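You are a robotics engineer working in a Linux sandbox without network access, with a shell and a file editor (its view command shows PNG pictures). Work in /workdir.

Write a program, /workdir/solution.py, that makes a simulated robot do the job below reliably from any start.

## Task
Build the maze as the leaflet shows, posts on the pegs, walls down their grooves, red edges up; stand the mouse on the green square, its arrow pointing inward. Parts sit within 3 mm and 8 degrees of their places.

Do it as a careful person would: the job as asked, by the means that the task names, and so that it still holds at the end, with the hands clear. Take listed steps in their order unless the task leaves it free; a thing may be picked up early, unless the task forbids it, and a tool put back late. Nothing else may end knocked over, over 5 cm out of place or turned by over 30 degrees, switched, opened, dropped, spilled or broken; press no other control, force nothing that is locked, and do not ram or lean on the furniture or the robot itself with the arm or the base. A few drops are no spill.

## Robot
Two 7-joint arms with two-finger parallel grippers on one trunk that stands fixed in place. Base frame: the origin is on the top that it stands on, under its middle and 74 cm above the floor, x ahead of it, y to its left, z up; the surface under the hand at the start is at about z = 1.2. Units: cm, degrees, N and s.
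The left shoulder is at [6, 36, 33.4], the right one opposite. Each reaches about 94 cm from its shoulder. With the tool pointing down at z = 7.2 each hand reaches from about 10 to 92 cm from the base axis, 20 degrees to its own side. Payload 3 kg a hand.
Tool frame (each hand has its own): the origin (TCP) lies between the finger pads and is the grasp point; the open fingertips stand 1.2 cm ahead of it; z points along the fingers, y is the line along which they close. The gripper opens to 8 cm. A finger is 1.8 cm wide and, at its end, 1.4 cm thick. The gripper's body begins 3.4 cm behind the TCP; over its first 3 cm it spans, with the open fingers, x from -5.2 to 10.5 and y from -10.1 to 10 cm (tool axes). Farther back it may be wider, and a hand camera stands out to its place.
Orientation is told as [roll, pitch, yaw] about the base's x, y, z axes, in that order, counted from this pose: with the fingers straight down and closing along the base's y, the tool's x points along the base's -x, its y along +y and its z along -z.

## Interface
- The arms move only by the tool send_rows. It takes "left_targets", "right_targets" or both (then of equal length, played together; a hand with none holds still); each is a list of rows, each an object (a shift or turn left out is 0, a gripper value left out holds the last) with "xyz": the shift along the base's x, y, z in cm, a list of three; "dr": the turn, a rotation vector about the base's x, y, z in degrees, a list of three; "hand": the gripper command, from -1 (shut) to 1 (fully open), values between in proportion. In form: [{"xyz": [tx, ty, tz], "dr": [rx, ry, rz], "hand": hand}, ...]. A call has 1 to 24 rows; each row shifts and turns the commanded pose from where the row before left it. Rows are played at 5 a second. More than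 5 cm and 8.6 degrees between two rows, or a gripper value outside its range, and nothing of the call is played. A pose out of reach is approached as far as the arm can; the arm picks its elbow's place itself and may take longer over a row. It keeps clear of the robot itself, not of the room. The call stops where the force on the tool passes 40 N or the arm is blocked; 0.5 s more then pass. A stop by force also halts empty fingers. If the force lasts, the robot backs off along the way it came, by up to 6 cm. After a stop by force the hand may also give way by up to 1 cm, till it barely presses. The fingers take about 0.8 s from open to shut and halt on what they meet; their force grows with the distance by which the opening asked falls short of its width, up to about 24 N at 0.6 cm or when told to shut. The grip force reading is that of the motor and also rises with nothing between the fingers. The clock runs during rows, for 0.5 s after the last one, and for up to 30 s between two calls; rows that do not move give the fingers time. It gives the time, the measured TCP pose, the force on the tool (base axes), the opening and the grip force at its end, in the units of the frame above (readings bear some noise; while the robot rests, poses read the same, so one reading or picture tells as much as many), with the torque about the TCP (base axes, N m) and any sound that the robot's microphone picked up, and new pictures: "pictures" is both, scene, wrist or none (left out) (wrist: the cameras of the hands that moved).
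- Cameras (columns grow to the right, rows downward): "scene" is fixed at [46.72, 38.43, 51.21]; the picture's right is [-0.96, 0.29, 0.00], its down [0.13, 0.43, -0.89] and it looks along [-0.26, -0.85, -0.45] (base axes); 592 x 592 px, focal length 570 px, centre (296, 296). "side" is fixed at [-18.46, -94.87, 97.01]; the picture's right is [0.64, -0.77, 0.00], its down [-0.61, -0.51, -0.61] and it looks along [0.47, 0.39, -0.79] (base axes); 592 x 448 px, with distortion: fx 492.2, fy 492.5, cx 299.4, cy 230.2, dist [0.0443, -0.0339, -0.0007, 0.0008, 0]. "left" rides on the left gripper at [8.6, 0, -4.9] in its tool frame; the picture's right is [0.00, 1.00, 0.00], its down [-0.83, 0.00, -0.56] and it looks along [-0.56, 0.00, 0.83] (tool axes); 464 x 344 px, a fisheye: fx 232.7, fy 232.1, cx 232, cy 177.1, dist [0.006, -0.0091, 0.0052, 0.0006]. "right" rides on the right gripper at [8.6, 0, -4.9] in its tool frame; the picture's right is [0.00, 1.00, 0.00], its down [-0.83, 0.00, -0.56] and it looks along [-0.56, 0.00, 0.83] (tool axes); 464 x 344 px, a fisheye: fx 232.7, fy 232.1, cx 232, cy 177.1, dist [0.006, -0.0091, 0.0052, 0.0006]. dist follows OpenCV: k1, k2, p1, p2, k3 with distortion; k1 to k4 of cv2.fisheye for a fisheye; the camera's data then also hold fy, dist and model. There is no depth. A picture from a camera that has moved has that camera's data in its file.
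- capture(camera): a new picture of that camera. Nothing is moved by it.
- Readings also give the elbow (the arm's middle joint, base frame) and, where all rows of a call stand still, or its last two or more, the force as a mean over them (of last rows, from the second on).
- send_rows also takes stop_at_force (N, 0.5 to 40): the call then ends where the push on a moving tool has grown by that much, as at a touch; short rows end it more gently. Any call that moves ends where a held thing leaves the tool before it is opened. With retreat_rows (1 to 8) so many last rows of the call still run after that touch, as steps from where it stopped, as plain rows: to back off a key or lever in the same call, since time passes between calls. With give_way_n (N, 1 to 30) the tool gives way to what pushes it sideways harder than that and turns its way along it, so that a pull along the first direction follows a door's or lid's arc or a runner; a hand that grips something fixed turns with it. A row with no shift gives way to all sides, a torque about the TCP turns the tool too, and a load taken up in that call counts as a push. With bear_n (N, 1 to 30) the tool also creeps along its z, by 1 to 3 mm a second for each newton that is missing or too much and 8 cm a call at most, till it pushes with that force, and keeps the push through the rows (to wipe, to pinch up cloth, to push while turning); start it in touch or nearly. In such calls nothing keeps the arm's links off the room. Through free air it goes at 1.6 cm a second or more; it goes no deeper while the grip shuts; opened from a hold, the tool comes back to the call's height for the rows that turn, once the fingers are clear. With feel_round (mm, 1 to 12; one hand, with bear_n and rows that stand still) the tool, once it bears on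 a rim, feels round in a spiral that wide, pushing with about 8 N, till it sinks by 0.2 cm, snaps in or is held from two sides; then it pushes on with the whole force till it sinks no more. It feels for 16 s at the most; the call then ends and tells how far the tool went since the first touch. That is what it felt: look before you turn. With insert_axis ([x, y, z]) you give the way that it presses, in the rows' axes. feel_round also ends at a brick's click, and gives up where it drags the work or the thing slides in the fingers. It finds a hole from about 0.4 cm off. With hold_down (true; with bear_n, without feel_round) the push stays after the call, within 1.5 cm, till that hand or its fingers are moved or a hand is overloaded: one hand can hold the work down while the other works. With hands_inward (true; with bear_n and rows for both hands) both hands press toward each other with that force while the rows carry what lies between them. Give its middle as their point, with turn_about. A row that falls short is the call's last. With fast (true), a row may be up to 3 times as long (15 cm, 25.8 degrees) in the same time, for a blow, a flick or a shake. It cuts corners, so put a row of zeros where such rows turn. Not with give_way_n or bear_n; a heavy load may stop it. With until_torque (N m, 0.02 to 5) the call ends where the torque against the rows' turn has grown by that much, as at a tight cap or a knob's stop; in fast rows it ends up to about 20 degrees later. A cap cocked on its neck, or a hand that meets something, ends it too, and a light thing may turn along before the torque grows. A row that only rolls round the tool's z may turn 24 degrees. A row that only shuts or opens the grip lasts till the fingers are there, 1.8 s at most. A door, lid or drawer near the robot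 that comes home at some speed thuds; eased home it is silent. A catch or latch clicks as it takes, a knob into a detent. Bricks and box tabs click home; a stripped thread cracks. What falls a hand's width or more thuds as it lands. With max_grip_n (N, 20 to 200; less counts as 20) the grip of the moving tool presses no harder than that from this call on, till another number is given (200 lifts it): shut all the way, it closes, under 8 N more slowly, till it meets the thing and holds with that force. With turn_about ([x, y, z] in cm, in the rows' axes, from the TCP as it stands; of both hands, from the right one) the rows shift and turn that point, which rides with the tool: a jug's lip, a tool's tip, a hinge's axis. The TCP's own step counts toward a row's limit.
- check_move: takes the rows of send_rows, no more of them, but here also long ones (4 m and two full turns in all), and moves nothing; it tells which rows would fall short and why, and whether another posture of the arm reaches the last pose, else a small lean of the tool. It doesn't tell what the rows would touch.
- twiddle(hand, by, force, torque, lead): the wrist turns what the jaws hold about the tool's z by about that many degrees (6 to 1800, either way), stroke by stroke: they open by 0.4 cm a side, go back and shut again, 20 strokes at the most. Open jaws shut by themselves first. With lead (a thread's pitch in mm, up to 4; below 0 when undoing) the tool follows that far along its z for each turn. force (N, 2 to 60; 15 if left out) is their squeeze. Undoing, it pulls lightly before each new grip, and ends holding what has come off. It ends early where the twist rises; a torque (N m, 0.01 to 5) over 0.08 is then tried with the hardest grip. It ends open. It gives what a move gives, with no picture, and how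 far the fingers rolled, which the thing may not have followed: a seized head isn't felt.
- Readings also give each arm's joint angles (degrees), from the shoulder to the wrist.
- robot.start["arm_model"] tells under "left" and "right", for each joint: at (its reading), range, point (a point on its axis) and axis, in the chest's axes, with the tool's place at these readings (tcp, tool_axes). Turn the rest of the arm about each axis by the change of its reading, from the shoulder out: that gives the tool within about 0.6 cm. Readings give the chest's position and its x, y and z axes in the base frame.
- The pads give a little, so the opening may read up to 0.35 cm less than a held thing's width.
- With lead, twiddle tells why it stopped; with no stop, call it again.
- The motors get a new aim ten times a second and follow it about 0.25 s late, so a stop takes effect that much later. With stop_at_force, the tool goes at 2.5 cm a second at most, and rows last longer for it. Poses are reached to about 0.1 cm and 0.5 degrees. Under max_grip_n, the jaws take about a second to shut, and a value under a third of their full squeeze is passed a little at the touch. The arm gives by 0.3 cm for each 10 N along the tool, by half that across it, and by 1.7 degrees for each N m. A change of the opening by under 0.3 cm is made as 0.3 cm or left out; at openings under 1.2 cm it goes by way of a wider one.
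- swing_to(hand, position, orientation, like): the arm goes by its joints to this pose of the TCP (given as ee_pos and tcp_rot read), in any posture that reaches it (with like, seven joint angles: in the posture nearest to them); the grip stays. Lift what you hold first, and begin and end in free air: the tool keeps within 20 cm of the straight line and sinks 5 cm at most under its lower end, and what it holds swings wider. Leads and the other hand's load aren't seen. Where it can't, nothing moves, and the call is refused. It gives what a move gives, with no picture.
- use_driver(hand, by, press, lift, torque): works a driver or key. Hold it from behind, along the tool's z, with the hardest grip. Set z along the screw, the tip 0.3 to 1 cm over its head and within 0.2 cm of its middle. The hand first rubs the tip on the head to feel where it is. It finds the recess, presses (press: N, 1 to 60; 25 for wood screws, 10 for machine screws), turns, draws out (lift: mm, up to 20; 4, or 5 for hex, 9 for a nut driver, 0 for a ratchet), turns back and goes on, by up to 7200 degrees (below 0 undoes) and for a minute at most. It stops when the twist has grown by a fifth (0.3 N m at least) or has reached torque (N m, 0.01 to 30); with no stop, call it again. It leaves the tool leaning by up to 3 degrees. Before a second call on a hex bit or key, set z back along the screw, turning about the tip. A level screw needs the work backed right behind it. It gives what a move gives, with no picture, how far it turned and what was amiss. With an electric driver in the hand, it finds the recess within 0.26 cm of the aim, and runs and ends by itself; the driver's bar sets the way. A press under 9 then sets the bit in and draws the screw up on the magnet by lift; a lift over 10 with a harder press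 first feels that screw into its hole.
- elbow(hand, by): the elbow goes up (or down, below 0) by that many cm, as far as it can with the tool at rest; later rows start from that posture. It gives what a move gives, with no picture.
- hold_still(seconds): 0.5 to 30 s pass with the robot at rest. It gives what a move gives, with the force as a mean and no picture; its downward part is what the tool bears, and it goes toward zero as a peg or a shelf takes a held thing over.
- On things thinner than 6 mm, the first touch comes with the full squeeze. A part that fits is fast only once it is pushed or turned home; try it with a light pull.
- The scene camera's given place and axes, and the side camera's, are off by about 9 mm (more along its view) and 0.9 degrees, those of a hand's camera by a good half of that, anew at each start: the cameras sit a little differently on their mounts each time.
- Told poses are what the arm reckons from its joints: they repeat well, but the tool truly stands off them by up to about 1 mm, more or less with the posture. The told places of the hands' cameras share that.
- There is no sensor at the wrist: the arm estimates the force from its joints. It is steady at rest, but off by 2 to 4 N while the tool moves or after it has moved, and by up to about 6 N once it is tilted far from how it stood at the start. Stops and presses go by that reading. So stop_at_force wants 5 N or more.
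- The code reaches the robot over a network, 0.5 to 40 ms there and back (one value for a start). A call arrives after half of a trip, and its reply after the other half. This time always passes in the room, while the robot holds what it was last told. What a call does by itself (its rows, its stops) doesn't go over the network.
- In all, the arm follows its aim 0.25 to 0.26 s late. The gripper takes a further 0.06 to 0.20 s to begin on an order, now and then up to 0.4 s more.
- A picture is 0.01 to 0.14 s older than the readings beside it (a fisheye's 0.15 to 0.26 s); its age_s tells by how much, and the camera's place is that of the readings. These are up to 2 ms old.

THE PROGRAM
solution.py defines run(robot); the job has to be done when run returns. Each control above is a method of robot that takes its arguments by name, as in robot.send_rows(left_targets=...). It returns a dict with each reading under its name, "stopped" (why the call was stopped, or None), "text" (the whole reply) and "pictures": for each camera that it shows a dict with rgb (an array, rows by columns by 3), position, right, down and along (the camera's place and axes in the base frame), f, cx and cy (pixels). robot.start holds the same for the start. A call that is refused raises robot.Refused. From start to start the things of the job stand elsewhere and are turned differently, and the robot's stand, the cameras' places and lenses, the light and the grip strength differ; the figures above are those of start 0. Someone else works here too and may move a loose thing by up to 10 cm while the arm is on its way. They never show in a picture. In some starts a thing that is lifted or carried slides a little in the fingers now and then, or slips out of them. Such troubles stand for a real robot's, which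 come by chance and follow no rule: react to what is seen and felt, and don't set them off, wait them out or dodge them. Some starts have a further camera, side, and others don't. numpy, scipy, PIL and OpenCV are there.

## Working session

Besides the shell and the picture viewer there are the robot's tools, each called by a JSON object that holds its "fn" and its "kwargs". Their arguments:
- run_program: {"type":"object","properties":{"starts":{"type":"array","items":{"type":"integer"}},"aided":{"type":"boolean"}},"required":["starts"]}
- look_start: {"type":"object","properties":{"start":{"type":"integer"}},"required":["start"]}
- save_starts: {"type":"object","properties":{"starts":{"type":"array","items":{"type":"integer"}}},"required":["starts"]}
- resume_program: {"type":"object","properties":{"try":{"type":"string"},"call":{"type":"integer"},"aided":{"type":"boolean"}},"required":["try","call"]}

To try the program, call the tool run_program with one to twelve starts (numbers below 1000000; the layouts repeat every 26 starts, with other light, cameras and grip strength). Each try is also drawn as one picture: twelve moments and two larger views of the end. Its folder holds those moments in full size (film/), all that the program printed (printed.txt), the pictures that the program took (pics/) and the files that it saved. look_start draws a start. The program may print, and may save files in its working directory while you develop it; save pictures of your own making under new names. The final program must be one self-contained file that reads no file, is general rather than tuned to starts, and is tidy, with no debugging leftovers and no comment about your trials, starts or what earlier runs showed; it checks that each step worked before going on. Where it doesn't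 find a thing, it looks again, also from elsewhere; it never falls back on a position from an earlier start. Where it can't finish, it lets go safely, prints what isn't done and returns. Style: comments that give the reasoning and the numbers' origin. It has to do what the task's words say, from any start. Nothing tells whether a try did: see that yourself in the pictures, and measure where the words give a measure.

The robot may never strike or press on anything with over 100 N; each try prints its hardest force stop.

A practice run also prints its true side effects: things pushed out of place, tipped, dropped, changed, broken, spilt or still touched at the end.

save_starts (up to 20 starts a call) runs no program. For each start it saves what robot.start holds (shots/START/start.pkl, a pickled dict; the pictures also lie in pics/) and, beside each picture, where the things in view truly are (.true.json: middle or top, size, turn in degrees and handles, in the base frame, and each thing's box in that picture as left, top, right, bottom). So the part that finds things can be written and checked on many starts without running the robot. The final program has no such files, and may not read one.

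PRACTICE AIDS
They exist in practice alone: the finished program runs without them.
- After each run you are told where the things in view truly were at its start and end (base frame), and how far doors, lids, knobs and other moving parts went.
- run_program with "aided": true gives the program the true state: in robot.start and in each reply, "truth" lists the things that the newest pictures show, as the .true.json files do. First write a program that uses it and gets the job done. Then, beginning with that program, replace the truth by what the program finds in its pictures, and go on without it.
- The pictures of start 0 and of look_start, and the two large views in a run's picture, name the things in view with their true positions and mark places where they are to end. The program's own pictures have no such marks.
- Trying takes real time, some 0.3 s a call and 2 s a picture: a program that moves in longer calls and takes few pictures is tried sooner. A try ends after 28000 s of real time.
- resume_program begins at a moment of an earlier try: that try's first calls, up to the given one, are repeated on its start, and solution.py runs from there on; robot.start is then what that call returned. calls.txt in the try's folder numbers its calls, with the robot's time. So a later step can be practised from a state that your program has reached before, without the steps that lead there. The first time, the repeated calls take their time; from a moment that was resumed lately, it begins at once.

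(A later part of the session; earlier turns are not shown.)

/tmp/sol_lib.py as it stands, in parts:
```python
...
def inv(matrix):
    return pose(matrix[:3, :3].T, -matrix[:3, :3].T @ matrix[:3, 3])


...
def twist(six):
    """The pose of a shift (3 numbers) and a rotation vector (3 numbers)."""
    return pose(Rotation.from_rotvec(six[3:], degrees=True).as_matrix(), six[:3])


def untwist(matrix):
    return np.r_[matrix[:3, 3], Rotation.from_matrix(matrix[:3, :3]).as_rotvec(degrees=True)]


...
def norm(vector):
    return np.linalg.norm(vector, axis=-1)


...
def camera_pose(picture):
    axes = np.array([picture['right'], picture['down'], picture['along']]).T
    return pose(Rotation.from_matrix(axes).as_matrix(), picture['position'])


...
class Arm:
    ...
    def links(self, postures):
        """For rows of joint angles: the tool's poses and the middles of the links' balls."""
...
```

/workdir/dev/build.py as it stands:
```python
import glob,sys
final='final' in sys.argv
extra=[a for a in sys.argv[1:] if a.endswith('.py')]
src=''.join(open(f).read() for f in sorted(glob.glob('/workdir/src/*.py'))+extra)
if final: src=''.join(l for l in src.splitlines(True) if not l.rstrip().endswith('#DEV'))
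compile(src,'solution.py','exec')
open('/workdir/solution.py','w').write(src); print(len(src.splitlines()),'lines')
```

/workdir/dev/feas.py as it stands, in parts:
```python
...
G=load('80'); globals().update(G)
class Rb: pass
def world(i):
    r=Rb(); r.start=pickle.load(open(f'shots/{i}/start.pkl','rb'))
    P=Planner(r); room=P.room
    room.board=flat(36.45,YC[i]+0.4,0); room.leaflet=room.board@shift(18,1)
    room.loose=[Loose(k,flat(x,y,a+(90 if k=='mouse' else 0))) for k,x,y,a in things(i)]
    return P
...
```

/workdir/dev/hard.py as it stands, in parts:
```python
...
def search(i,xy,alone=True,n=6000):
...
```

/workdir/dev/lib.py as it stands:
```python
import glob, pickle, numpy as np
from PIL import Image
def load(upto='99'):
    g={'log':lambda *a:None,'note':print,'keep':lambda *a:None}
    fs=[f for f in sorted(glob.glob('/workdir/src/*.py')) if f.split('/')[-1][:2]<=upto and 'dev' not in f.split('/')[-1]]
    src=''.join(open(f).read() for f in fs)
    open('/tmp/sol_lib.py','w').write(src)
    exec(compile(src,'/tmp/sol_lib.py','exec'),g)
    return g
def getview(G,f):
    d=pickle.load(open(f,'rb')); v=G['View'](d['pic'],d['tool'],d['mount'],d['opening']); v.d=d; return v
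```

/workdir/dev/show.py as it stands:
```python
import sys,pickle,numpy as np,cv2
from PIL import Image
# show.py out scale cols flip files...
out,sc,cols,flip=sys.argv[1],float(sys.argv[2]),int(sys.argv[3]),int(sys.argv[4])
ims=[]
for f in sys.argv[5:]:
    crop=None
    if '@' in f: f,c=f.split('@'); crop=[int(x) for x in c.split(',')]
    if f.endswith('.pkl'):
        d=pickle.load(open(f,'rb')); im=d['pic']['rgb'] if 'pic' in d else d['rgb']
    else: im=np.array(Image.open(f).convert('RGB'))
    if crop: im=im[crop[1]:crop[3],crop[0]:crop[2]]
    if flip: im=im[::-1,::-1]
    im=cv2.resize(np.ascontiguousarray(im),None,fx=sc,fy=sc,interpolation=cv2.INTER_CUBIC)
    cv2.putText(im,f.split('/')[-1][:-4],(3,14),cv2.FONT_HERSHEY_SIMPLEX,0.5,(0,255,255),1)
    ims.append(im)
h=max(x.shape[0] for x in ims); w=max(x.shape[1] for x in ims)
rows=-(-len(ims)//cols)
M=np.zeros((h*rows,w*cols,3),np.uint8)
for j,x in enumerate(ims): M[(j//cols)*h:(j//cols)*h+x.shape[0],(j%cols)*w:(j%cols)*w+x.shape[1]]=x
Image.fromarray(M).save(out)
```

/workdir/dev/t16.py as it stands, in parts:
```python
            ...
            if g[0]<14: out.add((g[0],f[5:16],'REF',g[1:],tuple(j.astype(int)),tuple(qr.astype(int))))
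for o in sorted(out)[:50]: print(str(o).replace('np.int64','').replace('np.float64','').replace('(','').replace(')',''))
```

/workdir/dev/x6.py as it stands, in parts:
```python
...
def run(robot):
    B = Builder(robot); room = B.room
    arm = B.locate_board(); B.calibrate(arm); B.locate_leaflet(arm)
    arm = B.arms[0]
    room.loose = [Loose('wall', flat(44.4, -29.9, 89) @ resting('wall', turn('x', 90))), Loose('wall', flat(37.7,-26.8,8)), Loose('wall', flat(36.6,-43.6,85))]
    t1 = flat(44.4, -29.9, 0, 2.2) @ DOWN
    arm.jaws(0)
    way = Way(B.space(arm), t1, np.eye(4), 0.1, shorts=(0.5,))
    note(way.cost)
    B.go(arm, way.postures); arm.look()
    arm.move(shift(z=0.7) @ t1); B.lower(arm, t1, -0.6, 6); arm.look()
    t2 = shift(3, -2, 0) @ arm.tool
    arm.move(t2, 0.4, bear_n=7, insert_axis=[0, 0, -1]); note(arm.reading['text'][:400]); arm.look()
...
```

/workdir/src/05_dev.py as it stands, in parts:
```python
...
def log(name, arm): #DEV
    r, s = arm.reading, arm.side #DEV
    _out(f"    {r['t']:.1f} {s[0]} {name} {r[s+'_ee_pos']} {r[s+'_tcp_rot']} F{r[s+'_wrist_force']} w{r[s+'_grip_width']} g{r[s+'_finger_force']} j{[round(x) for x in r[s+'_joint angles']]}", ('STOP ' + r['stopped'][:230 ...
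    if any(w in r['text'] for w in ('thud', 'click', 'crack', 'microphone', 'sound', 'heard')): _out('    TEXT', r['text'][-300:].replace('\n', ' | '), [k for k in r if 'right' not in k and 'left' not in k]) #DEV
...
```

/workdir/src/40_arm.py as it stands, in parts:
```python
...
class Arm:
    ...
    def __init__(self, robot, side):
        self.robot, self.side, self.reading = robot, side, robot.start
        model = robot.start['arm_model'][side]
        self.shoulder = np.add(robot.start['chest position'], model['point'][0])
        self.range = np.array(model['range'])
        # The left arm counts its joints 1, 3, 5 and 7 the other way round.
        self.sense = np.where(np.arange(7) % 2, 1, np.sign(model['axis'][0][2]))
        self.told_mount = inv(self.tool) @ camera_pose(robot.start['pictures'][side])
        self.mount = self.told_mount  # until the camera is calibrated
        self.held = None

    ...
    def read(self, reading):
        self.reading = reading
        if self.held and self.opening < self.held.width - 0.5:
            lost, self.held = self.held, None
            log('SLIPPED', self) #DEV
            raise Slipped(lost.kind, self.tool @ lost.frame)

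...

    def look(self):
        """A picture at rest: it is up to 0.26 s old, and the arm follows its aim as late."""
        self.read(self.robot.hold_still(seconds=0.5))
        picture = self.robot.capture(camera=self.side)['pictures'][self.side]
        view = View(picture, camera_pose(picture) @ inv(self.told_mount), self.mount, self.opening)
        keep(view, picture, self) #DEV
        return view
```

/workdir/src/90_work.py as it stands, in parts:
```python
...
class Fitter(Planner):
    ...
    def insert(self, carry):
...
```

```bash
cd /workdir; python - <<'E'
p='src/40_arm.py'; s=open(p).read()
s=s.replace("self.told_mount = inv(self.tool) @ camera_pose(robot.start['pictures'][side])","self.told_mount = inv(self.tool) @ camera_pose(self.picture())")
s=s.replace("self.robot, self.side, self.reading = robot, side, robot.start\n","self.robot, self.side, self.reading = robot, side, robot.hold_still(seconds=0.5)\n")
s=s.replace("""    def look(self):
        \"\"\"A picture at rest: it is up to 0.26 s old, and the arm follows its aim as late.\"\"\"
        self.read(self.robot.hold_still(seconds=0.5))
        picture = self.robot.capture(camera=self.side)['pictures'][self.side]
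""","""    def picture(self):
        return self.robot.capture(camera=self.side)['pictures'][self.side]

    def look(self):
        \"\"\"A picture at rest: it is up to 0.26 s old, and the arm follows its aim as late.\"\"\"
        self.read(self.robot.hold_still(seconds=0.5))
        picture = self.picture()
""")
open(p,'w').write(s)
p='dev/feas.py'; s=open(p).read()
s=s.replace("class Rb: pass","class Rb:\n    def hold_still(self,seconds): return self.start\n    def capture(self,camera): return self.start")
open(p,'w').write(s)
p='dev/x6.py'; s=open(p).read()
s=s.replace("44.4, -29.9","44.3, -39.6")
open(p,'w').write(s)
E
python dev/build.py dev/x6.py
```

```text
1597 lines
```

{"fn": "resume_program", "kwargs": {"try": "runs/017_start9", "call": 105}}

```text
start 9: the program ran to its end; ended at 271 s after 87 calls; force stops 1, the hardest at 40 N; side effects: none; picture: runs/019_start9/film.png
truly, at the start (base frame, cm): maze post middle [32.3, -38.1, 1.8], turned 38.0 degrees; maze post middle [32.5, 30.9, 1.8], turned 31.0 degrees; maze post middle [34.9, -32.3, 1.8], turned -77.0 degrees; maze post middle [34.2, 42.7, 1.8], turned -129.0 degrees; maze post middle [29.9, -27.4, 1.8], turned 157.0 degrees; maze post middle [14.9, 20.7, 1.8], turned -174.0 degrees; maze wall middle [39.9, 49.3, 1.8], turned -54.0 degrees; maze wall middle [37.7, -26.8, 1.8], turned -172.0 degrees; maze wall middle [21.1, 41.5, 1.8], turned 172.0 degrees; maze wall middle [32.1, -21.6, 1.8], turned 167.0 degrees; maze wall middle [40.1, 36.5, 1.8], turned -166.0 degrees; maze wall middle [50.8, -39.7, 1.8], turned 82.0 degrees; maze wall middle [64.4, 28.3, 1.8], turned 69.0 degrees; maze wall middle [36.6, -43.6, 1.8], turned -95.0 degrees; maze wall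 middle [32.1, 26.0, 1.8], turned 172.0 degrees; robot mouse middle [12.3, -18.3, 1.1], turned 88.0 degrees
truly, at the end (base frame, cm): maze post middle [32.3, -38.1, 1.8], turned 38.0 degrees; maze post middle [32.5, 30.9, 1.8], turned 31.0 degrees; maze post middle [34.9, -32.3, 1.8], turned -77.0 degrees; maze post middle [34.2, 42.7, 1.8], turned -129.0 degrees; maze post middle [29.9, -27.4, 1.8], turned 157.0 degrees; maze post middle [14.9, 20.7, 1.8], turned -174.0 degrees; maze wall middle [39.9, 49.3, 1.8], turned -54.0 degrees; maze wall middle [37.7, -26.8, 1.8], turned -172.0 degrees; maze wall middle [21.1, 41.5, 1.8], turned 172.0 degrees; maze wall middle [32.1, -21.6, 1.8], turned 167.0 degrees; maze wall middle [20.4, -29.7, 0.5], turned -89.0 degrees; maze wall middle [45.5, -40.6, 0.5], turned -88.0 degrees; maze wall middle [64.4, 28.3, 1.8], turned 69.0 degrees; maze wall middle [36.6, -43.6, 1.8], turned -95.0 degrees; maze wall middle [32.1, 26.0, 1.8], turned 172.0 degrees; robot mouse middle [12.3, -18.3, 1.1], turned 88.0 degrees
```

```bash
cd /workdir; grep -n "leaflet" -A200 runs/019_start9/log.txt | cut -c1-330 | grep -v "view v"; ls runs/019_start9/v*.pkl | tail -11 | xargs python dev/show.py /tmp/a.png 1.0 4 0
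```

```text
26:  # leaflet [18.63 -2.15 -0.   -0.    0.    0.66] 1.0
27-    165.2 r rows [35.16, -3.74, 27.93] [0.0, 0.2, 19.6] F[1.0, -1.3, 0.0] w0.0 g26.1 j[11, -19, 36, 144, 14, 53, 18] 
28-  # 0.7957680299587375
29-    167.0 r swing(0) [44.25, -39.68, 8.65] [-0.2, -0.1, -0.1] F[0.9, 0.0, 0.3] w0.0 g26.1 j[-15, 6, 9, 159, -4, 16, -3] 
31-    169.3 r rows [44.31, -39.62, 2.91] [0.3, 0.0, -0.1] F[-0.7, -0.2, 2.1] w0.0 g26.3 j[-12, 18, 4, 156, -10, 6, 2] 
32-    171.2 r rows [44.37, -39.61, 2.23] [0.2, 0.0, -0.1] F[-1.0, -0.2, 2.3] w0.0 g26.4 j[-11, 20, 3, 156, -10, 5, 2] STOP stopped in row 7 (right hand): the force on the tool changed by as much as was asked; the commanded pose now lies on the row's line, as far along as the tool got
34-    174.1 r rows [45.86, -40.62, 2.19] [0.2, 0.0, -0.1] F[-0.1, -0.4, 0.5] w0.0 g0.4 j[-13, 21, 4, 153, -10, 7, 1] STOP stopped in row 7 (right hand): the force on the tool passed its limit at 40 N (the readings are from after the stop); the commanded pose is now the measured one
35-  # t: 174.1
36-left_ee_pos: [20.31, 75.29, 49.65]
37-left_tcp_rot: [-0.1, 0.0, 24.9]
38-left_wrist_force: [1.1, -0.7, 1.4]
39-left_ft_torque: [-0.03, 0.12, -0.05]
40-left_grip_width: 3.04
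41-left_finger_force: 0.0
42-left_joint angles: [-67.0, -25.1, -2.4, 120.2, -1.0, 85.0, -44.2]
43-left_elbow: [3.38, 30.6, 65.49]
44-right_ee_pos: [45.86, -40.62, 2.19]
45-right_tcp_rot: [0.2, 0.0, -0.1]
46-right_wrist_force: [-0.1, -0.4, 0.5]
47-righ
49-    177.6 r rows [45.88, -40.58, 2.19] [0.0, 0.0, 29.7] F[-0.6, -0.4, 5.9] w0.0 g0.1 j[-19, 21, 7, 152, -21, 7, -21] 
50-  # t: 177.6
51-left_ee_pos: [20.31, 75.3, 49.64]
52-left_tcp_rot: [-0.1, 0.0, 24.9]
53-left_wrist_force: [1.1, -0.8, 1.4]
54-left_ft_torque: [-0.03, 0.13, -0.06]
55-left_grip_width: 3.04
56-left_finger_force: 0.1
57-left_joint angles: [-67.0, -25.1, -2.4, 120.2, -1.0, 85.0, -44.2]
58-left_elbow: [3.38, 30.6, 65.49]
59-right_ee_pos: [45.88, -40.58, 2.19]
60-right_tcp_rot: [0.0, 0.0, 29.7]
61-right_wrist_force: [-0.6, -0.4, 5.9]
62-right
64-    180.5 r rows [45.85, -40.64, 9.81] [0.0, -0.1, 29.6] F[-0.3, -1.0, -1.0] w0.0 g0.1 j[-28, 6, 20, 156, -6, 19, -32] 
66-    182.8 r rows [45.87, -40.62, 15.0] [0.0, -0.1, 29.6] F[0.5, -1.0, -0.7] w0.0 g0.1 j[-28, -5, 22, 156, 4, 28, -39] 
67-  # meet 0 60 0.013721864686874415 [ 36.   0.  28.  65.  -6. -38.]
68-    189.9 l rows [20.32, 75.39, 49.64] [-0.1, 0.0, 24.9] F[0.5, -0.6, 1.6] w3.64 g0.0 j[-67, -25, -2, 120, -1, 85, -44] 
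69-    190.8 r rows [45.87, -40.62, 14.97] [0.0, -0.1, 30.1] F[0.6, -1.1, -0.7] w2.0 g0.0 j[-28, -5, 22, 156, 4, 28, -39] 
70-    192.8 r swing(0) [47.21, -43.33, 49.65] [-0.2, 0.0, 0.0] F[1.0, -0.3, -1.3] w2.0 g0.0 j[-10, -25, 0, 120, 0, 85, -10] 
71-    195.3 l swing(0) [49.94, 41.54, 39.23] [-0.6, -16.3, -95.8] F[0.8, 0.5, 1.7] w3.64 g0.1 j[-11, -17, -2, 128, 15, 76, -114] 
72-    197.7 l swing(2) [32.8, 0.11, 29.52] [26.4, -14.6, 146.6] F[0.6, -0.1, 0.5] w3.64 g0.0 j[41, -9, 2, 136, 31, 67, -183] 
73-    199.8 r swing(0) [45.31, -17.13, 28.3] [89.9, 29.8, 30.2] F[-2.9, -4.7, 0.1] w2.0 g0.1 j[-2, 15, 0, 128, 63, 108, -28] 
74-  # closer by 0 True
75-  # closer by 2 True
76-  # closer by 4 True
77-    205.6 r rows [38.78, -6.05, 28.28] [90.1, 30.0, 29.9] F[-2.7, -5.0, 0.5] w2.0 g0.0 j[7, 8, 8, 139, 76, 98, -28] 
80-    209.5 r rows [45.33, -17.18, 28.28] [90.0, 30.0, 29.9] F[-3.6, -4.2, 0.4] w2.0 g0.1 j[-2, 15, 0, 128, 64, 108, -28] 
81-  # meet 45 48 0.01399060558197693 [ 36.   0.  28. -41. -11. -49.]
82-    216.6 l rows [32.85, 0.15, 29.52] [26.5, -14.6, 146.7] F[0.5, 0.0, 0.8] w3.64 g0.1 j[41, -9, 2, 136, 31, 67, -183] 
83-    217.3 r rows [45.31, -17.14, 28.27] [90.1, 30.0, 29.9] F[-3.6, -4.1, 0.3] w2.0 g0.0 j[-2, 15, 0, 129, 64, 108, -28] 
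84-    219.7 r swing(0) [47.24, -43.28, 49.71] [0.0, 0.2, -0.1] F[-0.1, -1.2, -0.3] w2.0 g0.0 j[-11, -25, 0, 120, 0, 85, -10] 
85-    223.7 l swing(1) [24.31, 0.23, 25.67] [-88.3, 20.6, -52.6] F[0.2, -0.1, -1.9] w3.64 g0.0 j[33, 8, -1, 144, 71, 99, -42] 
86-  # REFUSED swing left [33.0, 8.0, -1.0, 144.0, 71.0, 99.0, -42.0] [22.0, 25.0, -1.0, 151.0, 110.0, 130.0, 99.0] [34.3  3.  28.1] [131.  -3. 172.]
87-  # REFUSED swing left [33.0, 8.0, -1.0, 144.0, 71.0, 99.0, -42.0] [22.0, 25.0, -1.0, 151.0, 110.0, 130.0, 99.0] [34.3  3.  28.1] [131.  -3. 172.]
88-    226.0 l swing(0) [28.77, -7.73, 27.68] [175.5, 61.7, -130.3] F[0.2, -0.2, -1.9] w3.64 g0.1 j[33, 24, 3, 137, 100, 115, 23] 
89-    228.4 l swing(1) [34.26, 3.05, 28.03] [131.2, -2.9, 172.3] F[0.2, -0.3, -2.3] w3.64 g0.1 j[21, 24, 1, 151, 110, 130, 99] 
90-    231.7 r swing(3) [47.2, -0.88, 44.07] [-31.3, 15.3, -69.3] F[-0.5, -1.6, 1.4] w2.0 g0.0 j[32, 15, 0, 82, 20, 111, 100] 
91-  # closer by 0 True
92-  # closer by 2 True
93-  # closer by 4 True
94-    237.4 r rows [39.73, -0.47, 33.23] [-31.3, 15.9, -69.2] F[-1.1, 0.3, 0.5] w2.0 g0.0 j[35, 6, 3, 111, 22, 91, 97] 
97-    241.3 r rows [47.15, -0.94, 44.06] [-31.2, 15.4, -69.3] F[-2.1, -0.9, -1.2] w2.0 g0.2 j[31, 15, 1, 82, 20, 111, 100] 
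98-  # meet 0 36 0.005748797806610473 [ 36.   0.  28.  88. -24. -24.]
99-    247.2 l rows [34.26, 3.06, 28.03] [131.2, -2.8, 172.3] F[0.2, -0.4, -2.6] w3.64 g0.1 j[21, 24, 1, 151, 109, 130, 99] 
100-    247.9 r rows [47.14, -0.92, 44.03] [-31.2, 15.4, -69.3] F[-2.2, -0.9, -1.1] w2.0 g0.1 j[31, 15, 1, 82, 20, 111, 100] 
101-    251.1 r swing(0) [47.25, -43.3, 49.66] [0.3, 0.1, 0.0] F[0.6, 0.3, -0.3] w2.0 g0.2 j[-10, -25, 0, 120, 0, 85, -10] 
102-    254.8 l swing(4) [19.31, 4.36, 20.68] [-71.0, 36.7, -58.7] F[-0.1, -1.8, -1.1] w3.64 g0.0 j[34, 6, 4, 146, 54, 90, -28] 
103-    258.5 l swing(3) [32.5, -0.05, 28.02] [0.1, 0.0, 149.9] F[1.2, -0.3, -0.3] w3.64 g0.0 j[52, -14, 2, 142, 1, 52, -157] 
104-    261.1 r swing(2) [39.26, -19.11, 28.0] [89.9, 0.1, 5.9] F[-1.8, -5.3, 1.0] w2.0 g0.1 j[-6, -4, -2, 156, 78, 96, -62] 
105-  # closer by 0 True
106-  # closer by 2 True
107-  # closer by 4 True
108-    266.8 r rows [37.98, -6.28, 27.99] [90.0, 0.1, 6.0] F[-3.3, -6.0, 1.2] w2.0 g0.0 j[6, -5, 10, 156, 99, 86, -62] 
111-    270.7 r rows [39.25, -19.17, 27.99] [90.0, 0.1, 5.9] F[-2.7, -4.1, 0.2] w2.0 g0.0 j[-5, -4, -2, 156, 78, 96, -62] 
```

View /tmp/a.png

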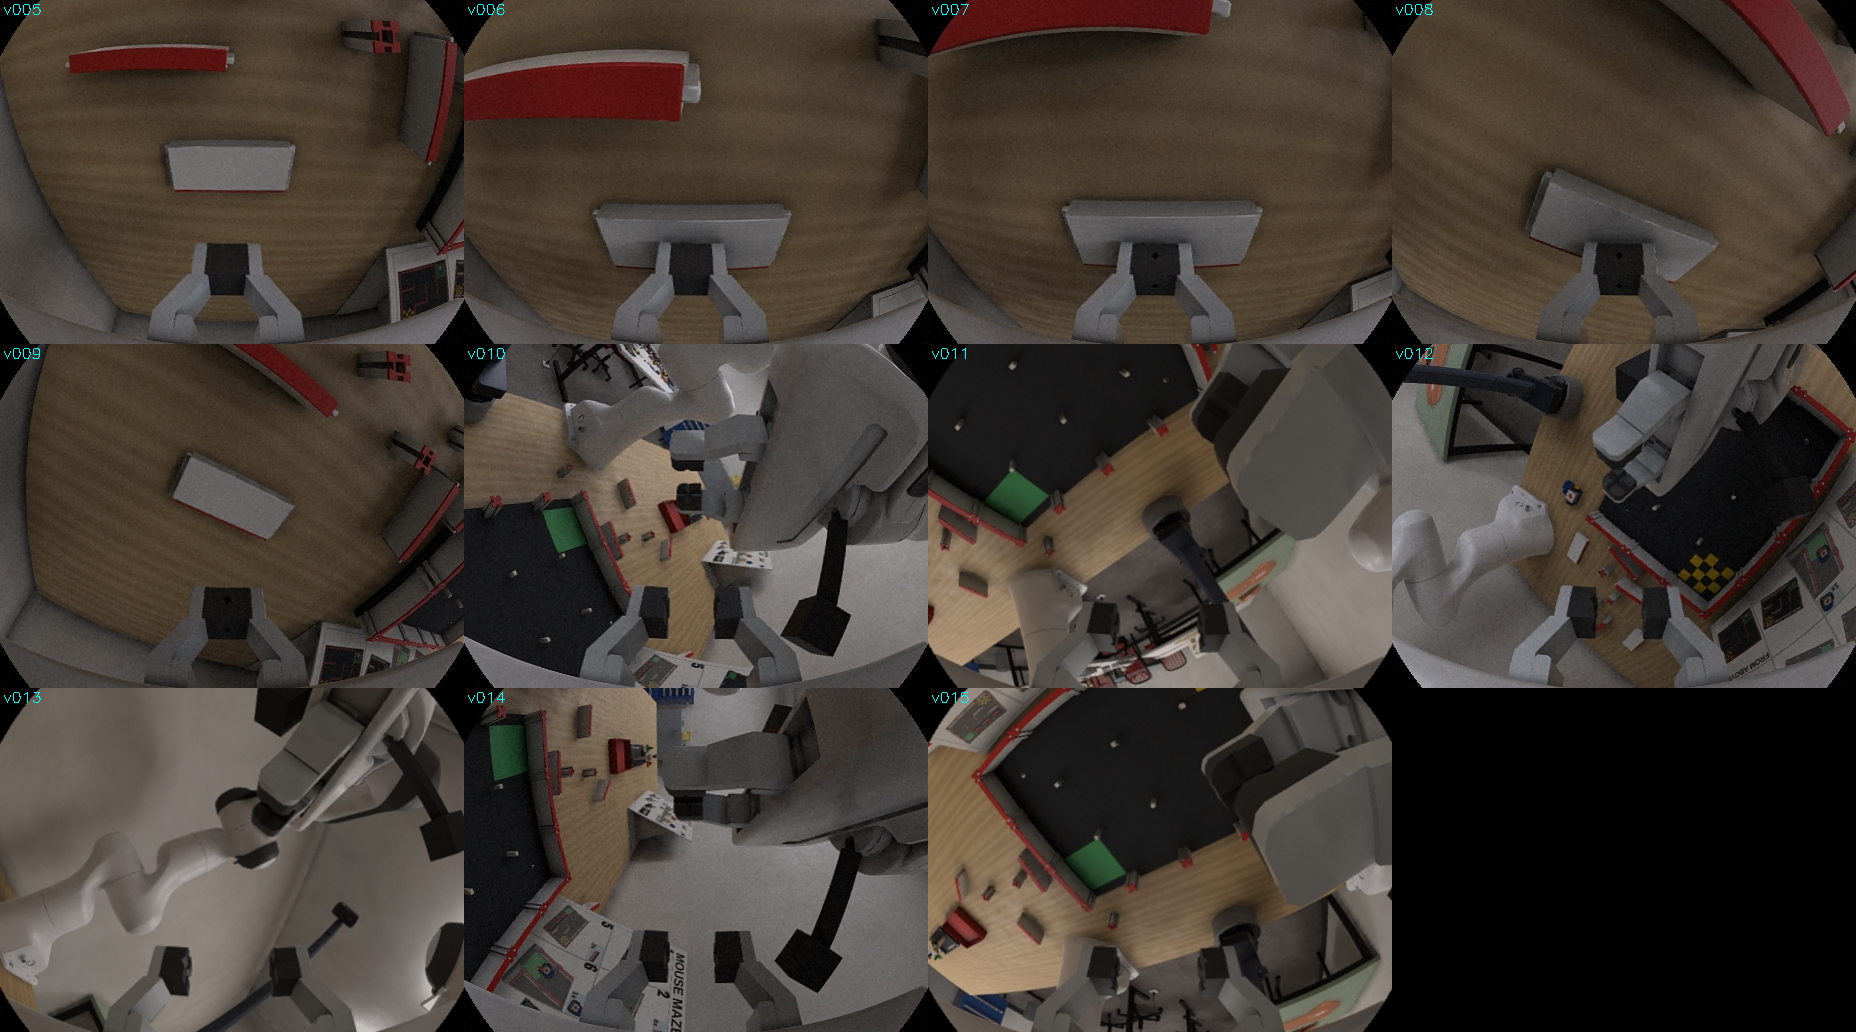

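```bash
cd /workdir; cat > dev/t17.py <<'E'
import sys,re; sys.path.insert(0,'dev')
from feas import *
P=world(3); D=[]
for f in glob.glob('runs/0*_start*/log.txt'):
    if f[5:8]<'013': continue
    last={}; held={}
    for l in open(f):
        m=re.search(r'SW (\w+) (\[.*?\]) (\[.*?\]) (\w+)',l)
        if m: D.append((m.group(4)=='OK',True,'r',np.array(eval(m.group(2))),np.array(eval(m.group(3))))); last['r']=None; continue
        m=re.search(r'REFUSED swing (\w+) (\[.*?\]) (\[.*?\])',l)
        if m: D.append((False,held.get(m.group(1)[0]),m.group(1)[0],np.array(eval(m.group(2))),np.array(eval(m.group(3))))); continue
        m=re.match(r'\s+[\d.]+ ([lr]) (\S+) .* w([\d.]+) g([\d.]+) j(\[.*?\])',l)
        if m:
            s=m.group(1); j=np.array(eval(m.group(5)),float)
            if m.group(2).startswith('swing') and last.get(s) is not None: D.append((True,held[s],s,last[s],j))
            last[s]=j; held[s]=float(m.group(4))>10 and float(m.group(3))>0.5
D=[d for d in D if d[1]]
def jac(arm,q):
    T=arm.links(np.vstack([q,q+np.eye(7)*0.01]))[0]
    return np.array([np.r_[(t[:3,3]-T[0,:3,3])/100,np.radians(untwist(t@inv(T[0]))[3:])] for t in T[1:]]).T/np.radians(0.01)
rows=[];seen=set()
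for ok,h,s,A,B in D:
    key=(ok,tuple((A/6).round()),tuple((B/6).round()))
    if key in seen: continue
    seen.add(key)
    arm=P.arms[s=='l']
    Q=np.linspace(A,B,21); T,M=arm.links(Q)
    sv=np.array([np.linalg.svd(jac(arm,q))[1][-1] for q in Q])
    up=T[:,2,:3]; ang=lambda a,b: np.degrees(np.arccos(np.clip((a*b).sum(-1),-1,1)))
    t0=ang(up,up[0]); t1=ang(up,up[-1]); tot=t0[-1]
    rv=untwist(inv(T[0])@T[-1])[3:]
    dev=max(norm(untwist(inv(T[0]@twist(np.r_[0,0,0,rv*k/20]))@T[k])[3:]) for k in range(21))
    rows.append((ok,s,round(sv.min(),3),round(tot),round((t0+t1).max()-tot),round(dev),round(norm(rv)),A.astype(int).tolist(),B.astype(int).tolist()))
print(len(rows),sum(not r[0] for r in rows))
print('ok arm sv tiltchange excess dev turn')
for r in sorted(rows,key=lambda r:r[2]):
    if (r[0] and (r[2]<0.05 or r[4]>25 or r[3]>45)) or (not r[0] and r[2]>0.025): print(*r)
print([ (r[2],r[4],r[5]) for r in rows if not r[0] and r[2]<=0.025][:60])
E
python dev/t17.py | sed 's/np.float64//g; s/, / /g'
```

```text
291 55
ok arm sv tiltchange excess dev turn
True r 0.004 18 0 0 50 [-54 -4 11 147 89 9 -7] [-82 10 7 142 80 -14 4]
True l 0.005 34 12 12 132 [-68 -39 118 132 56 42 54] [-8 14 80 94 8 56 -19]
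True r 0.007 5 0 2 63 [-58 2 12 146 43 -11 84] [-27 -1 19 140 57 9 51]
True r 0.007 28 16 13 70 [13 1 7 140 -82 6 -107] [-32 7 -19 158 -158 -26 -162]
True r 0.01 27 4 5 51 [-41 8 -12 156 5 16 -53] [-7 8 13 150 70 -11 -18]
True r 0.01 27 13 9 98 [-7 8 13 150 70 -11 -18] [-49 13 -18 148 12 20 -124]
True r 0.011 33 0 2 34 [-16 7 22 138 -109 -2 30] [6 2 2 163 -143 -17 62]
True r 0.012 18 0 3 45 [-79 10 4 142 79 -13 5] [-72 11 57 123 117 -23 -18]
True r 0.012 19 0 1 50 [-68 11 9 139 55 -22 108] [-54 2 8 146 43 -11 84]
True r 0.012 25 0 1 57 [34 -5 -87 139 92 8 -125] [48 10 -86 128 89 30 -151]
True r 0.013 27 0 5 75 [10 14 -9 143 5 23 -26] [-8 8 13 151 65 -11 -14]
True r 0.014 39 2 2 72 [-77 -10 95 133 116 24 41] [-90 9 89 135 141 0 57]
True r 0.02 43 7 4 101 [28 -21 -104 158 127 -27 -95] [34 -5 -87 139 92 8 -125]
True r 0.026 35 2 2 95 [-113 20 83 162 126 -25 -70] [-86 13 96 148 92 -2 -87]
True r 0.026 41 1 2 54 [-77 7 108 142 73 12 -93] [-74 -13 107 156 33 23 -87]
True r 0.026 68 0 4 78 [25 -29 25 161 -118 12 -73] [31 -28 4 164 -57 -10 -74]
False r 0.026 25 7 10 25 [-74 13 56 150 -69 7 -48] [-32 4 45 161 -154 -16 77]
True r 0.027 15 0 1 39 [-90 9 89 135 141 0 57] [-96 7 78 131 153 -3 70]
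True r 0.027 44 0 1 51 [-96 7 78 131 153 -3 70] [-114 12 77 157 147 -23 84]
True r 0.028 14 1 1 50 [-86 13 96 148 92 -2 -87] [-77 7 108 142 73 12 -93]
True r 0.028 15 0 1 39 [-105 16 62 159 138 -29 13] [-75 2 72 159 138 -25 17]
True r 0.028 15 0 2 71 [-75 2 72 159 138 -25 17] [-16 16 73 160 137 -31 8]
True r 0.028 32 0 1 32 [27 -30 17 157 -70 7 -85] [22 -20 21 157 -64 -15 -69]
True r 0.028 10 0 1 18 [21 -20 23 158 -64 -16 -69] [40 -14 -8 160 -97 -21 -66]
True r 0.028 16 0 1 26 [114 -18 -58 153 -64 21 -19] [104 2 -76 149 -35 16 -52]
True r 0.029 47 1 3 56 [100 2 -72 149 -36 17 -51] [119 -8 -75 152 35 33 -68]
True r 0.033 7 1 2 30 [-65 30 42 106 87 -21 34] [-44 24 8 108 112 -23 39]
False r 0.035 45 2 1 80 [-90 9 89 135 141 0 57] [-113 12 76 157 148 -23 83]
False r 0.036 26 1 4 26 [-50 17 57 145 -104 -4 12] [-36 5 50 160 -156 -16 80]
False r 0.037 85 36 180 154 [39 -14 -7 160 -96 -21 -67] [32 -10 -6 164 -41 -23 82]
True r 0.037 22 0 1 38 [118 -7 -74 152 36 33 -68] [124 0 -69 152 12 50 -63]
True r 0.037 22 1 4 23 [-74 13 56 150 -69 7 -48] [-50 17 57 145 -104 -4 12]
True r 0.038 43 1 1 65 [39 -14 -7 160 -96 -21 -67] [38 -19 3 164 -78 -23 -9]
True r 0.038 15 0 1 17 [-69 19 32 112 108 -23 7] [-67 31 45 106 87 -23 33]
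True r 0.038 10 1 2 17 [-50 17 57 145 -104 -4 12] [-16 7 22 138 -109 -2 30]
True r 0.039 8 0 1 11 [-36 16 94 166 -23 23 -110] [-53 13 89 159 -30 24 -120]
True r 0.039 9 0 1 10 [-53 13 89 159 -30 24 -120] [-79 22 83 155 -35 38 -144]
True r 0.04 25 1 1 57 [38 -19 3 164 -77 -23 -10] [39 -16 -13 164 -29 -23 -19]
True r 0.04 17 1 2 23 [-60 10 -50 130 22 57 -55] [-51 -2 -78 142 -8 69 -67]
True r 0.041 35 0 1 37 [30 -28 5 163 -58 -11 -73] [27 -30 17 157 -72 7 -84]
True r 0.042 17 0 1 22 [-52 14 17 141 92 -22 79] [-68 11 9 139 55 -23 109]
True r 0.042 24 10 12 25 [-124 4 58 160 -2 27 -164] [-74 13 56 150 -69 7 -48]
True r 0.043 51 2 3 69 [48 10 -86 128 89 30 -151] [52 33 -75 148 58 38 -163]
True r 0.044 11 0 1 12 [-54 7 3 136 119 -23 31] [-55 14 20 141 90 -23 81]
True r 0.049 14 0 1 70 [-54 -1 -75 142 -7 69 -68] [-33 -4 -47 147 -12 74 -88]
True r 0.049 57 31 14 171 [-80 -44 128 114 49 46 -26] [-77 -10 95 133 116 24 41]
False l 0.053 23 0 1 37 [44 64 39 48 -20 59 -83] [66 60 14 59 -14 62 -100]
False l 0.062 34 11 10 100 [-8 14 80 94 8 56 -19] [52 68 44 57 -43 69 -90]
False l 0.062 33 11 11 100 [-8 14 80 94 8 56 -19] [56 65 34 58 -33 66 -93]
False l 0.063 7 0 2 36 [48 58 39 52 -27 74 -67] [44 81 70 52 -70 80 -87]
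False l 0.063 7 4 173 170 [48 58 39 52 -27 74 -67] [59 18 -10 137 7 26 89]
False l 0.07 6 1 1 81 [41 42 21 83 -11 54 -36] [60 64 24 55 -24 65 -98]
False l 0.072 6 1 2 82 [41 42 21 83 -11 54 -36] [56 66 33 55 -33 67 -95]
True r 0.075 47 1 1 73 [-70 -2 0 139 87 27 48] [-59 -4 16 148 89 9 -7]
False l 0.077 10 0 2 49 [41 42 21 83 -11 54 -36] [50 66 40 58 -22 64 -68]
False l 0.078 11 0 1 46 [41 42 21 83 -11 54 -36] [60 60 18 59 1 59 -75]
False l 0.078 44 2 4 64 [32 46 56 66 1 60 -63] [60 62 25 58 -25 64 -96]
True r 0.087 1 34 17 90 [16 26 37 128 -35 58 -11] [41 -23 -58 172 -31 50 16]
True r 0.09 48 2 2 94 [-12 -21 50 136 -24 54 27] [16 -16 56 155 -25 49 -28]
True l 0.091 56 1 2 66 [14 62 63 86 -5 92 -44] [34 76 64 64 -22 77 -100]
True r 0.097 56 2 3 63 [66 -27 -83 137 -94 57 -68] [66 -47 -66 141 -63 51 -35]
True r 0.098 53 3 3 86 [72 -24 -77 139 -46 31 -134] [62 -41 -81 130 -11 34 -103]
True r 0.121 50 1 1 69 [59 -47 -95 132 -21 60 -102] [74 -33 -95 136 -68 71 -103]
True r 0.129 57 2 2 74 [19 11 -50 137 -8 86 -199] [25 3 -51 125 56 68 -199]
True r 0.133 60 0 5 62 [-5 -14 25 133 30 70 0] [-11 -21 50 136 -24 54 28]
True r 0.136 52 3 8 53 [-73 -20 38 164 61 63 109] [-80 -3 0 151 30 19 69]
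True r 0.163 58 0 1 67 [61 -32 -37 157 -42 99 -90] [82 -48 -46 152 -53 55 -95]
True l 0.17 1 48 24 91 [15 41 12 101 16 94 20] [65 35 11 109 153 24 12]
True r 0.19 54 2 5 60 [42 24 -28 133 -41 55 -35] [38 15 -32 133 -18 67 -110]
True r 0.19 60 3 5 69 [38 15 -32 133 -18 67 -110] [30 19 -29 126 9 80 -186]
True r 0.194 50 15 11 102 [-2 -26 32 140 1 86 108] [-7 -14 27 133 31 70 0]
False r 0.202 90 26 20 125 [42 24 -28 133 -41 55 -35] [15 17 -13 126 4 79 -182]
False r 0.202 90 26 20 124 [42 24 -28 133 -41 55 -35] [1 17 0 126 1 79 -179]
[((0.004) 42 22) ((0.006) 43 22) ((0.012) 7 7) ((0.002) 6 6) ((0.008) 5 6) ((0.01) 2 6) ((0.01) 2 6) ((0.01) 2 8) ((0.01) 1 10) ((0.008) 1 1) ((0.009) 2 6) ((0.013) 5 5) ((0.011) 5 7) ((0.011) 2 5) ((0.01) 1 9) ((0.004) 1 3) ((0.004) 1 1) ((0.004) 50 180) ((0.005) 50 180) ((0.012) 9 6) ((0.02) 9 6) ((0.018) 10 5) ((0.004) 14 8) ((0.005) 14 8) ((0.003) 16 12) ((0.001) 14 12) ((0.016) 23 11) ((0.008) 20 9) ((0.016) 13 10) ((0.015) 14 10) ((0.004) 1 3) ((0.005) 1 1) ((0.01) 2 3) ((0.01) 2 3) ((0.001) 10 5) ((0.002) 10 5) ((0.004) 2 2) ((0.022) 14 15) ((0.023) 14 15)]
```

```bash
cd /workdir; cat >> dev/t17.py <<'E'
print('----')
out=[]
for r in rows:
    if r[2]<=0.04:
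        arm=P.arms[r[1]=='l']; A,B=np.array(r[7]),np.array(r[8]); Q=np.linspace(A,B,21); T,M=arm.links(Q); pl=T[:,:3,3]
        d=pl[-1]-pl[0]; u=np.clip((pl-pl[0])@d/(d@d+1e-9),0,1)
        out.append((r[0],int(abs(B-A).max()),round(norm(d)),round(norm(pl-pl[0]-u[:,None]*d).max(),1),round(min(pl[0,2],pl[-1,2])-pl[:,2].min(),1),round(pl[0,2]),round(pl[-1,2]),round(np.degrees(np.arccos(-T[:,2,2])).max()),r[7],r[8]))
print('ok jmax dist astray sink zA zB maxtilt')
for o in sorted(out):
    if not o[0] or o[2]>22: print(*o)
E
python dev/t17.py | sed -n '/----/,$p' | sed 's/np.float64//g; s/, / /g'
```

```text
----
ok jmax dist astray sink zA zB maxtilt
False 26 39 5.5 0.0 23 11 46 [-90 9 89 135 141 0 57] [-113 12 76 157 148 -23 83]
False 31 24 2.9 0.0 29 24 57 [-77 -10 95 133 116 24 41] [-85 7 83 134 147 2 51]
False 33 7 0.3 0.0 35 29 51 [30 -28 5 163 -58 -11 -73] [23 -24 4 161 -91 -12 -100]
False 36 20 2.6 0.0 16 26 41 [7 10 15 139 -78 16 -92] [7 7 -12 128 -114 -13 -124]
False 36 37 7.3 0.0 9 22 37 [28 -21 -104 158 127 -27 -95] [43 10 -84 143 99 4 -131]
False 38 20 2.6 0.0 16 26 42 [7 10 15 139 -78 16 -92] [4 6 -8 128 -116 -12 -122]
False 38 36 7.1 0.0 9 22 35 [28 -21 -104 158 127 -27 -95] [37 5 -80 144 89 0 -125]
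False 44 21 2.6 0.0 16 19 32 [7 10 15 139 -78 16 -92] [4 3 -18 144 -112 -16 -136]
False 44 48 5.9 0.0 16 39 53 [-6 7 12 151 65 -11 -13] [-8 -30 47 143 91 33 28]
False 45 21 2.6 0.0 17 19 33 [6 10 15 138 -78 16 -91] [4 3 -18 144 -112 -16 -136]
False 46 23 3.0 0.0 16 14 30 [7 10 15 139 -78 16 -92] [-11 3 -5 154 -108 -11 -138]
False 46 49 6.3 0.0 15 39 53 [-7 8 13 150 70 -11 -18] [-8 -30 47 143 91 33 28]
False 46 56 15.1 0.0 29 11 56 [-77 -10 95 133 116 24 41] [-108 10 69 156 154 -22 75]
False 46 56 15.3 0.0 29 11 56 [-77 -10 95 133 116 24 41] [-105 9 66 156 157 -22 72]
False 47 23 3.0 0.0 17 14 31 [6 10 15 138 -78 16 -91] [-11 3 -5 154 -108 -11 -138]
False 48 42 4.5 0.0 15 34 47 [-7 8 13 150 70 -11 -18] [-8 -20 45 144 86 24 30]
False 49 37 3.6 0.0 16 17 28 [-6 7 12 151 65 -11 -13] [-5 1 50 150 74 8 36]
False 50 52 9.7 0.0 25 25 41 [39 -14 -7 160 -96 -21 -67] [16 -14 -51 156 -72 -5 -17]
False 51 38 4.0 0.0 15 20 31 [-7 8 13 150 70 -11 -18] [-7 -3 52 149 78 11 33]
False 54 20 4.8 0.0 19 10 35 [-86 13 96 148 92 -2 -87] [-72 -16 105 156 38 25 -91]
False 54 37 3.8 0.0 15 17 28 [-7 8 13 150 70 -11 -18] [-5 1 50 150 74 8 36]
False 64 29 5.2 0.0 25 10 43 [34 -5 -87 139 92 8 -125] [32 13 -59 152 28 24 -142]
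False 68 24 2.8 0.0 16 10 30 [-50 17 57 145 -104 -4 12] [-36 5 50 160 -156 -16 80]
False 68 36 9.4 0.0 9 17 32 [24 35 33 113 -43 47 -51] [-8 7 11 142 -111 -8 -107]
False 68 36 9.5 0.0 9 18 33 [24 35 33 113 -43 47 -51] [-12 6 15 142 -111 -8 -106]
False 72 29 4.6 0.0 8 24 39 [-41 8 -12 156 5 16 -53] [-33 -2 25 150 77 -16 -22]
False 76 15 0.9 0.0 26 36 49 [-58 2 12 146 43 -11 84] [-73 6 16 128 -33 -3 45]
False 77 38 15.1 0.0 9 10 22 [-113 20 83 162 126 -25 -70] [-68 -23 103 154 49 30 -99]
False 81 38 15.0 0.0 9 10 21 [-113 20 83 162 126 -25 -70] [-69 -20 104 155 45 28 -96]
False 83 40 4.5 0.1 15 10 27 [-7 8 13 150 70 -11 -18] [12 16 44 145 153 -25 -11]
False 84 36 15.5 0.0 9 11 26 [28 -21 -104 158 127 -27 -95] [44 21 -69 150 43 29 -153]
False 86 37 5.8 0.6 9 17 36 [-44 7 37 163 161 -22 2] [-50 8 45 142 81 14 -84]
False 87 31 5.2 0.1 9 17 28 [-44 7 37 163 161 -22 2] [-45 2 43 152 75 -5 -85]
False 88 27 5.6 0.2 9 14 22 [-44 7 37 163 161 -22 2] [-34 3 36 156 73 -2 -75]
False 88 36 15.5 0.0 9 11 26 [28 -21 -104 158 127 -27 -95] [42 18 -67 151 39 27 -150]
False 88 40 4.4 0.1 16 10 28 [-7 7 13 151 65 -11 -13] [12 16 44 145 153 -25 -11]
False 89 29 5.3 0.4 9 15 26 [-44 7 37 163 161 -22 2] [-69 0 62 153 72 14 -67]
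False 90 27 5.7 0.3 9 13 21 [-44 7 37 163 161 -22 2] [-39 4 41 156 71 -1 -73]
False 93 31 5.2 0.0 9 18 29 [-44 7 37 163 161 -22 2] [-18 0 18 152 83 -6 -91]
False 125 32 7.6 0.0 14 10 22 [-74 13 56 150 -69 7 -48] [-32 4 45 161 -154 -16 77]
False 127 35 7.1 0.0 9 14 21 [-124 4 58 160 -2 27 -164] [-67 0 45 159 -79 -1 -37]
False 128 34 7.1 0.0 9 13 21 [-124 4 58 160 -2 27 -164] [-71 0 48 159 -81 -1 -36]
False 149 14 1.9 0.0 25 27 46 [39 -14 -7 160 -96 -21 -67] [32 -10 -6 164 -41 -23 82]
True 19 24 2.0 0.0 19 25 41 [-86 13 96 148 92 -2 -87] [-77 7 108 142 73 12 -93]
True 25 24 2.7 0.0 29 23 56 [-77 -10 95 133 116 24 41] [-90 9 89 135 141 0 57]
True 26 25 1.9 0.0 25 33 51 [34 -5 -87 139 92 8 -125] [48 10 -86 128 89 30 -151]
True 26 35 3.4 0.0 24 11 45 [-96 7 78 131 153 -3 70] [-114 12 77 157 147 -23 84]
True 28 35 3.0 0.0 22 18 38 [-54 -4 11 147 89 9 -7] [-82 10 7 142 80 -14 4]
True 30 23 1.5 0.0 20 18 31 [-60 10 -50 130 22 57 -55] [-51 -2 -78 142 -8 69 -67]
True 33 27 2.0 0.0 23 18 26 [114 -18 -58 153 -64 21 -19] [104 2 -76 149 -35 16 -52]
True 33 40 3.7 0.0 26 27 41 [-58 2 12 146 43 -11 84] [-27 -1 19 140 57 9 51]
True 34 31 2.3 0.0 19 10 35 [-16 7 22 138 -109 -2 30] [6 2 2 163 -143 -17 62]
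True 34 37 6.3 0.0 9 19 35 [-113 20 83 162 126 -25 -70] [-86 13 96 148 92 -2 -87]
True 35 39 6.3 0.0 9 25 43 [28 -21 -104 158 127 -27 -95] [34 -5 -87 139 92 8 -125]
True 53 54 7.8 0.0 18 28 40 [-79 10 4 142 79 -13 5] [-72 11 57 123 117 -23 -18]
True 59 25 3.7 0.0 13 11 15 [-75 2 72 159 138 -25 17] [-16 16 73 160 137 -31 8]
True 60 25 2.3 0.0 14 16 30 [-74 13 56 150 -69 7 -48] [-50 17 57 145 -104 -4 12]
True 65 35 5.8 0.0 8 15 27 [-41 8 -12 156 5 16 -53] [-7 8 13 150 70 -11 -18]
True 73 52 5.6 0.0 10 54 34 [-68 -39 118 132 56 42 54] [-8 14 80 94 8 56 -19]
True 76 50 10.7 0.0 24 10 39 [13 1 7 140 -82 6 -107] [-32 7 -19 158 -158 -26 -162]
True 106 47 8.5 0.0 15 8 27 [-7 8 13 150 70 -11 -18] [-49 13 -18 148 12 20 -124]
```

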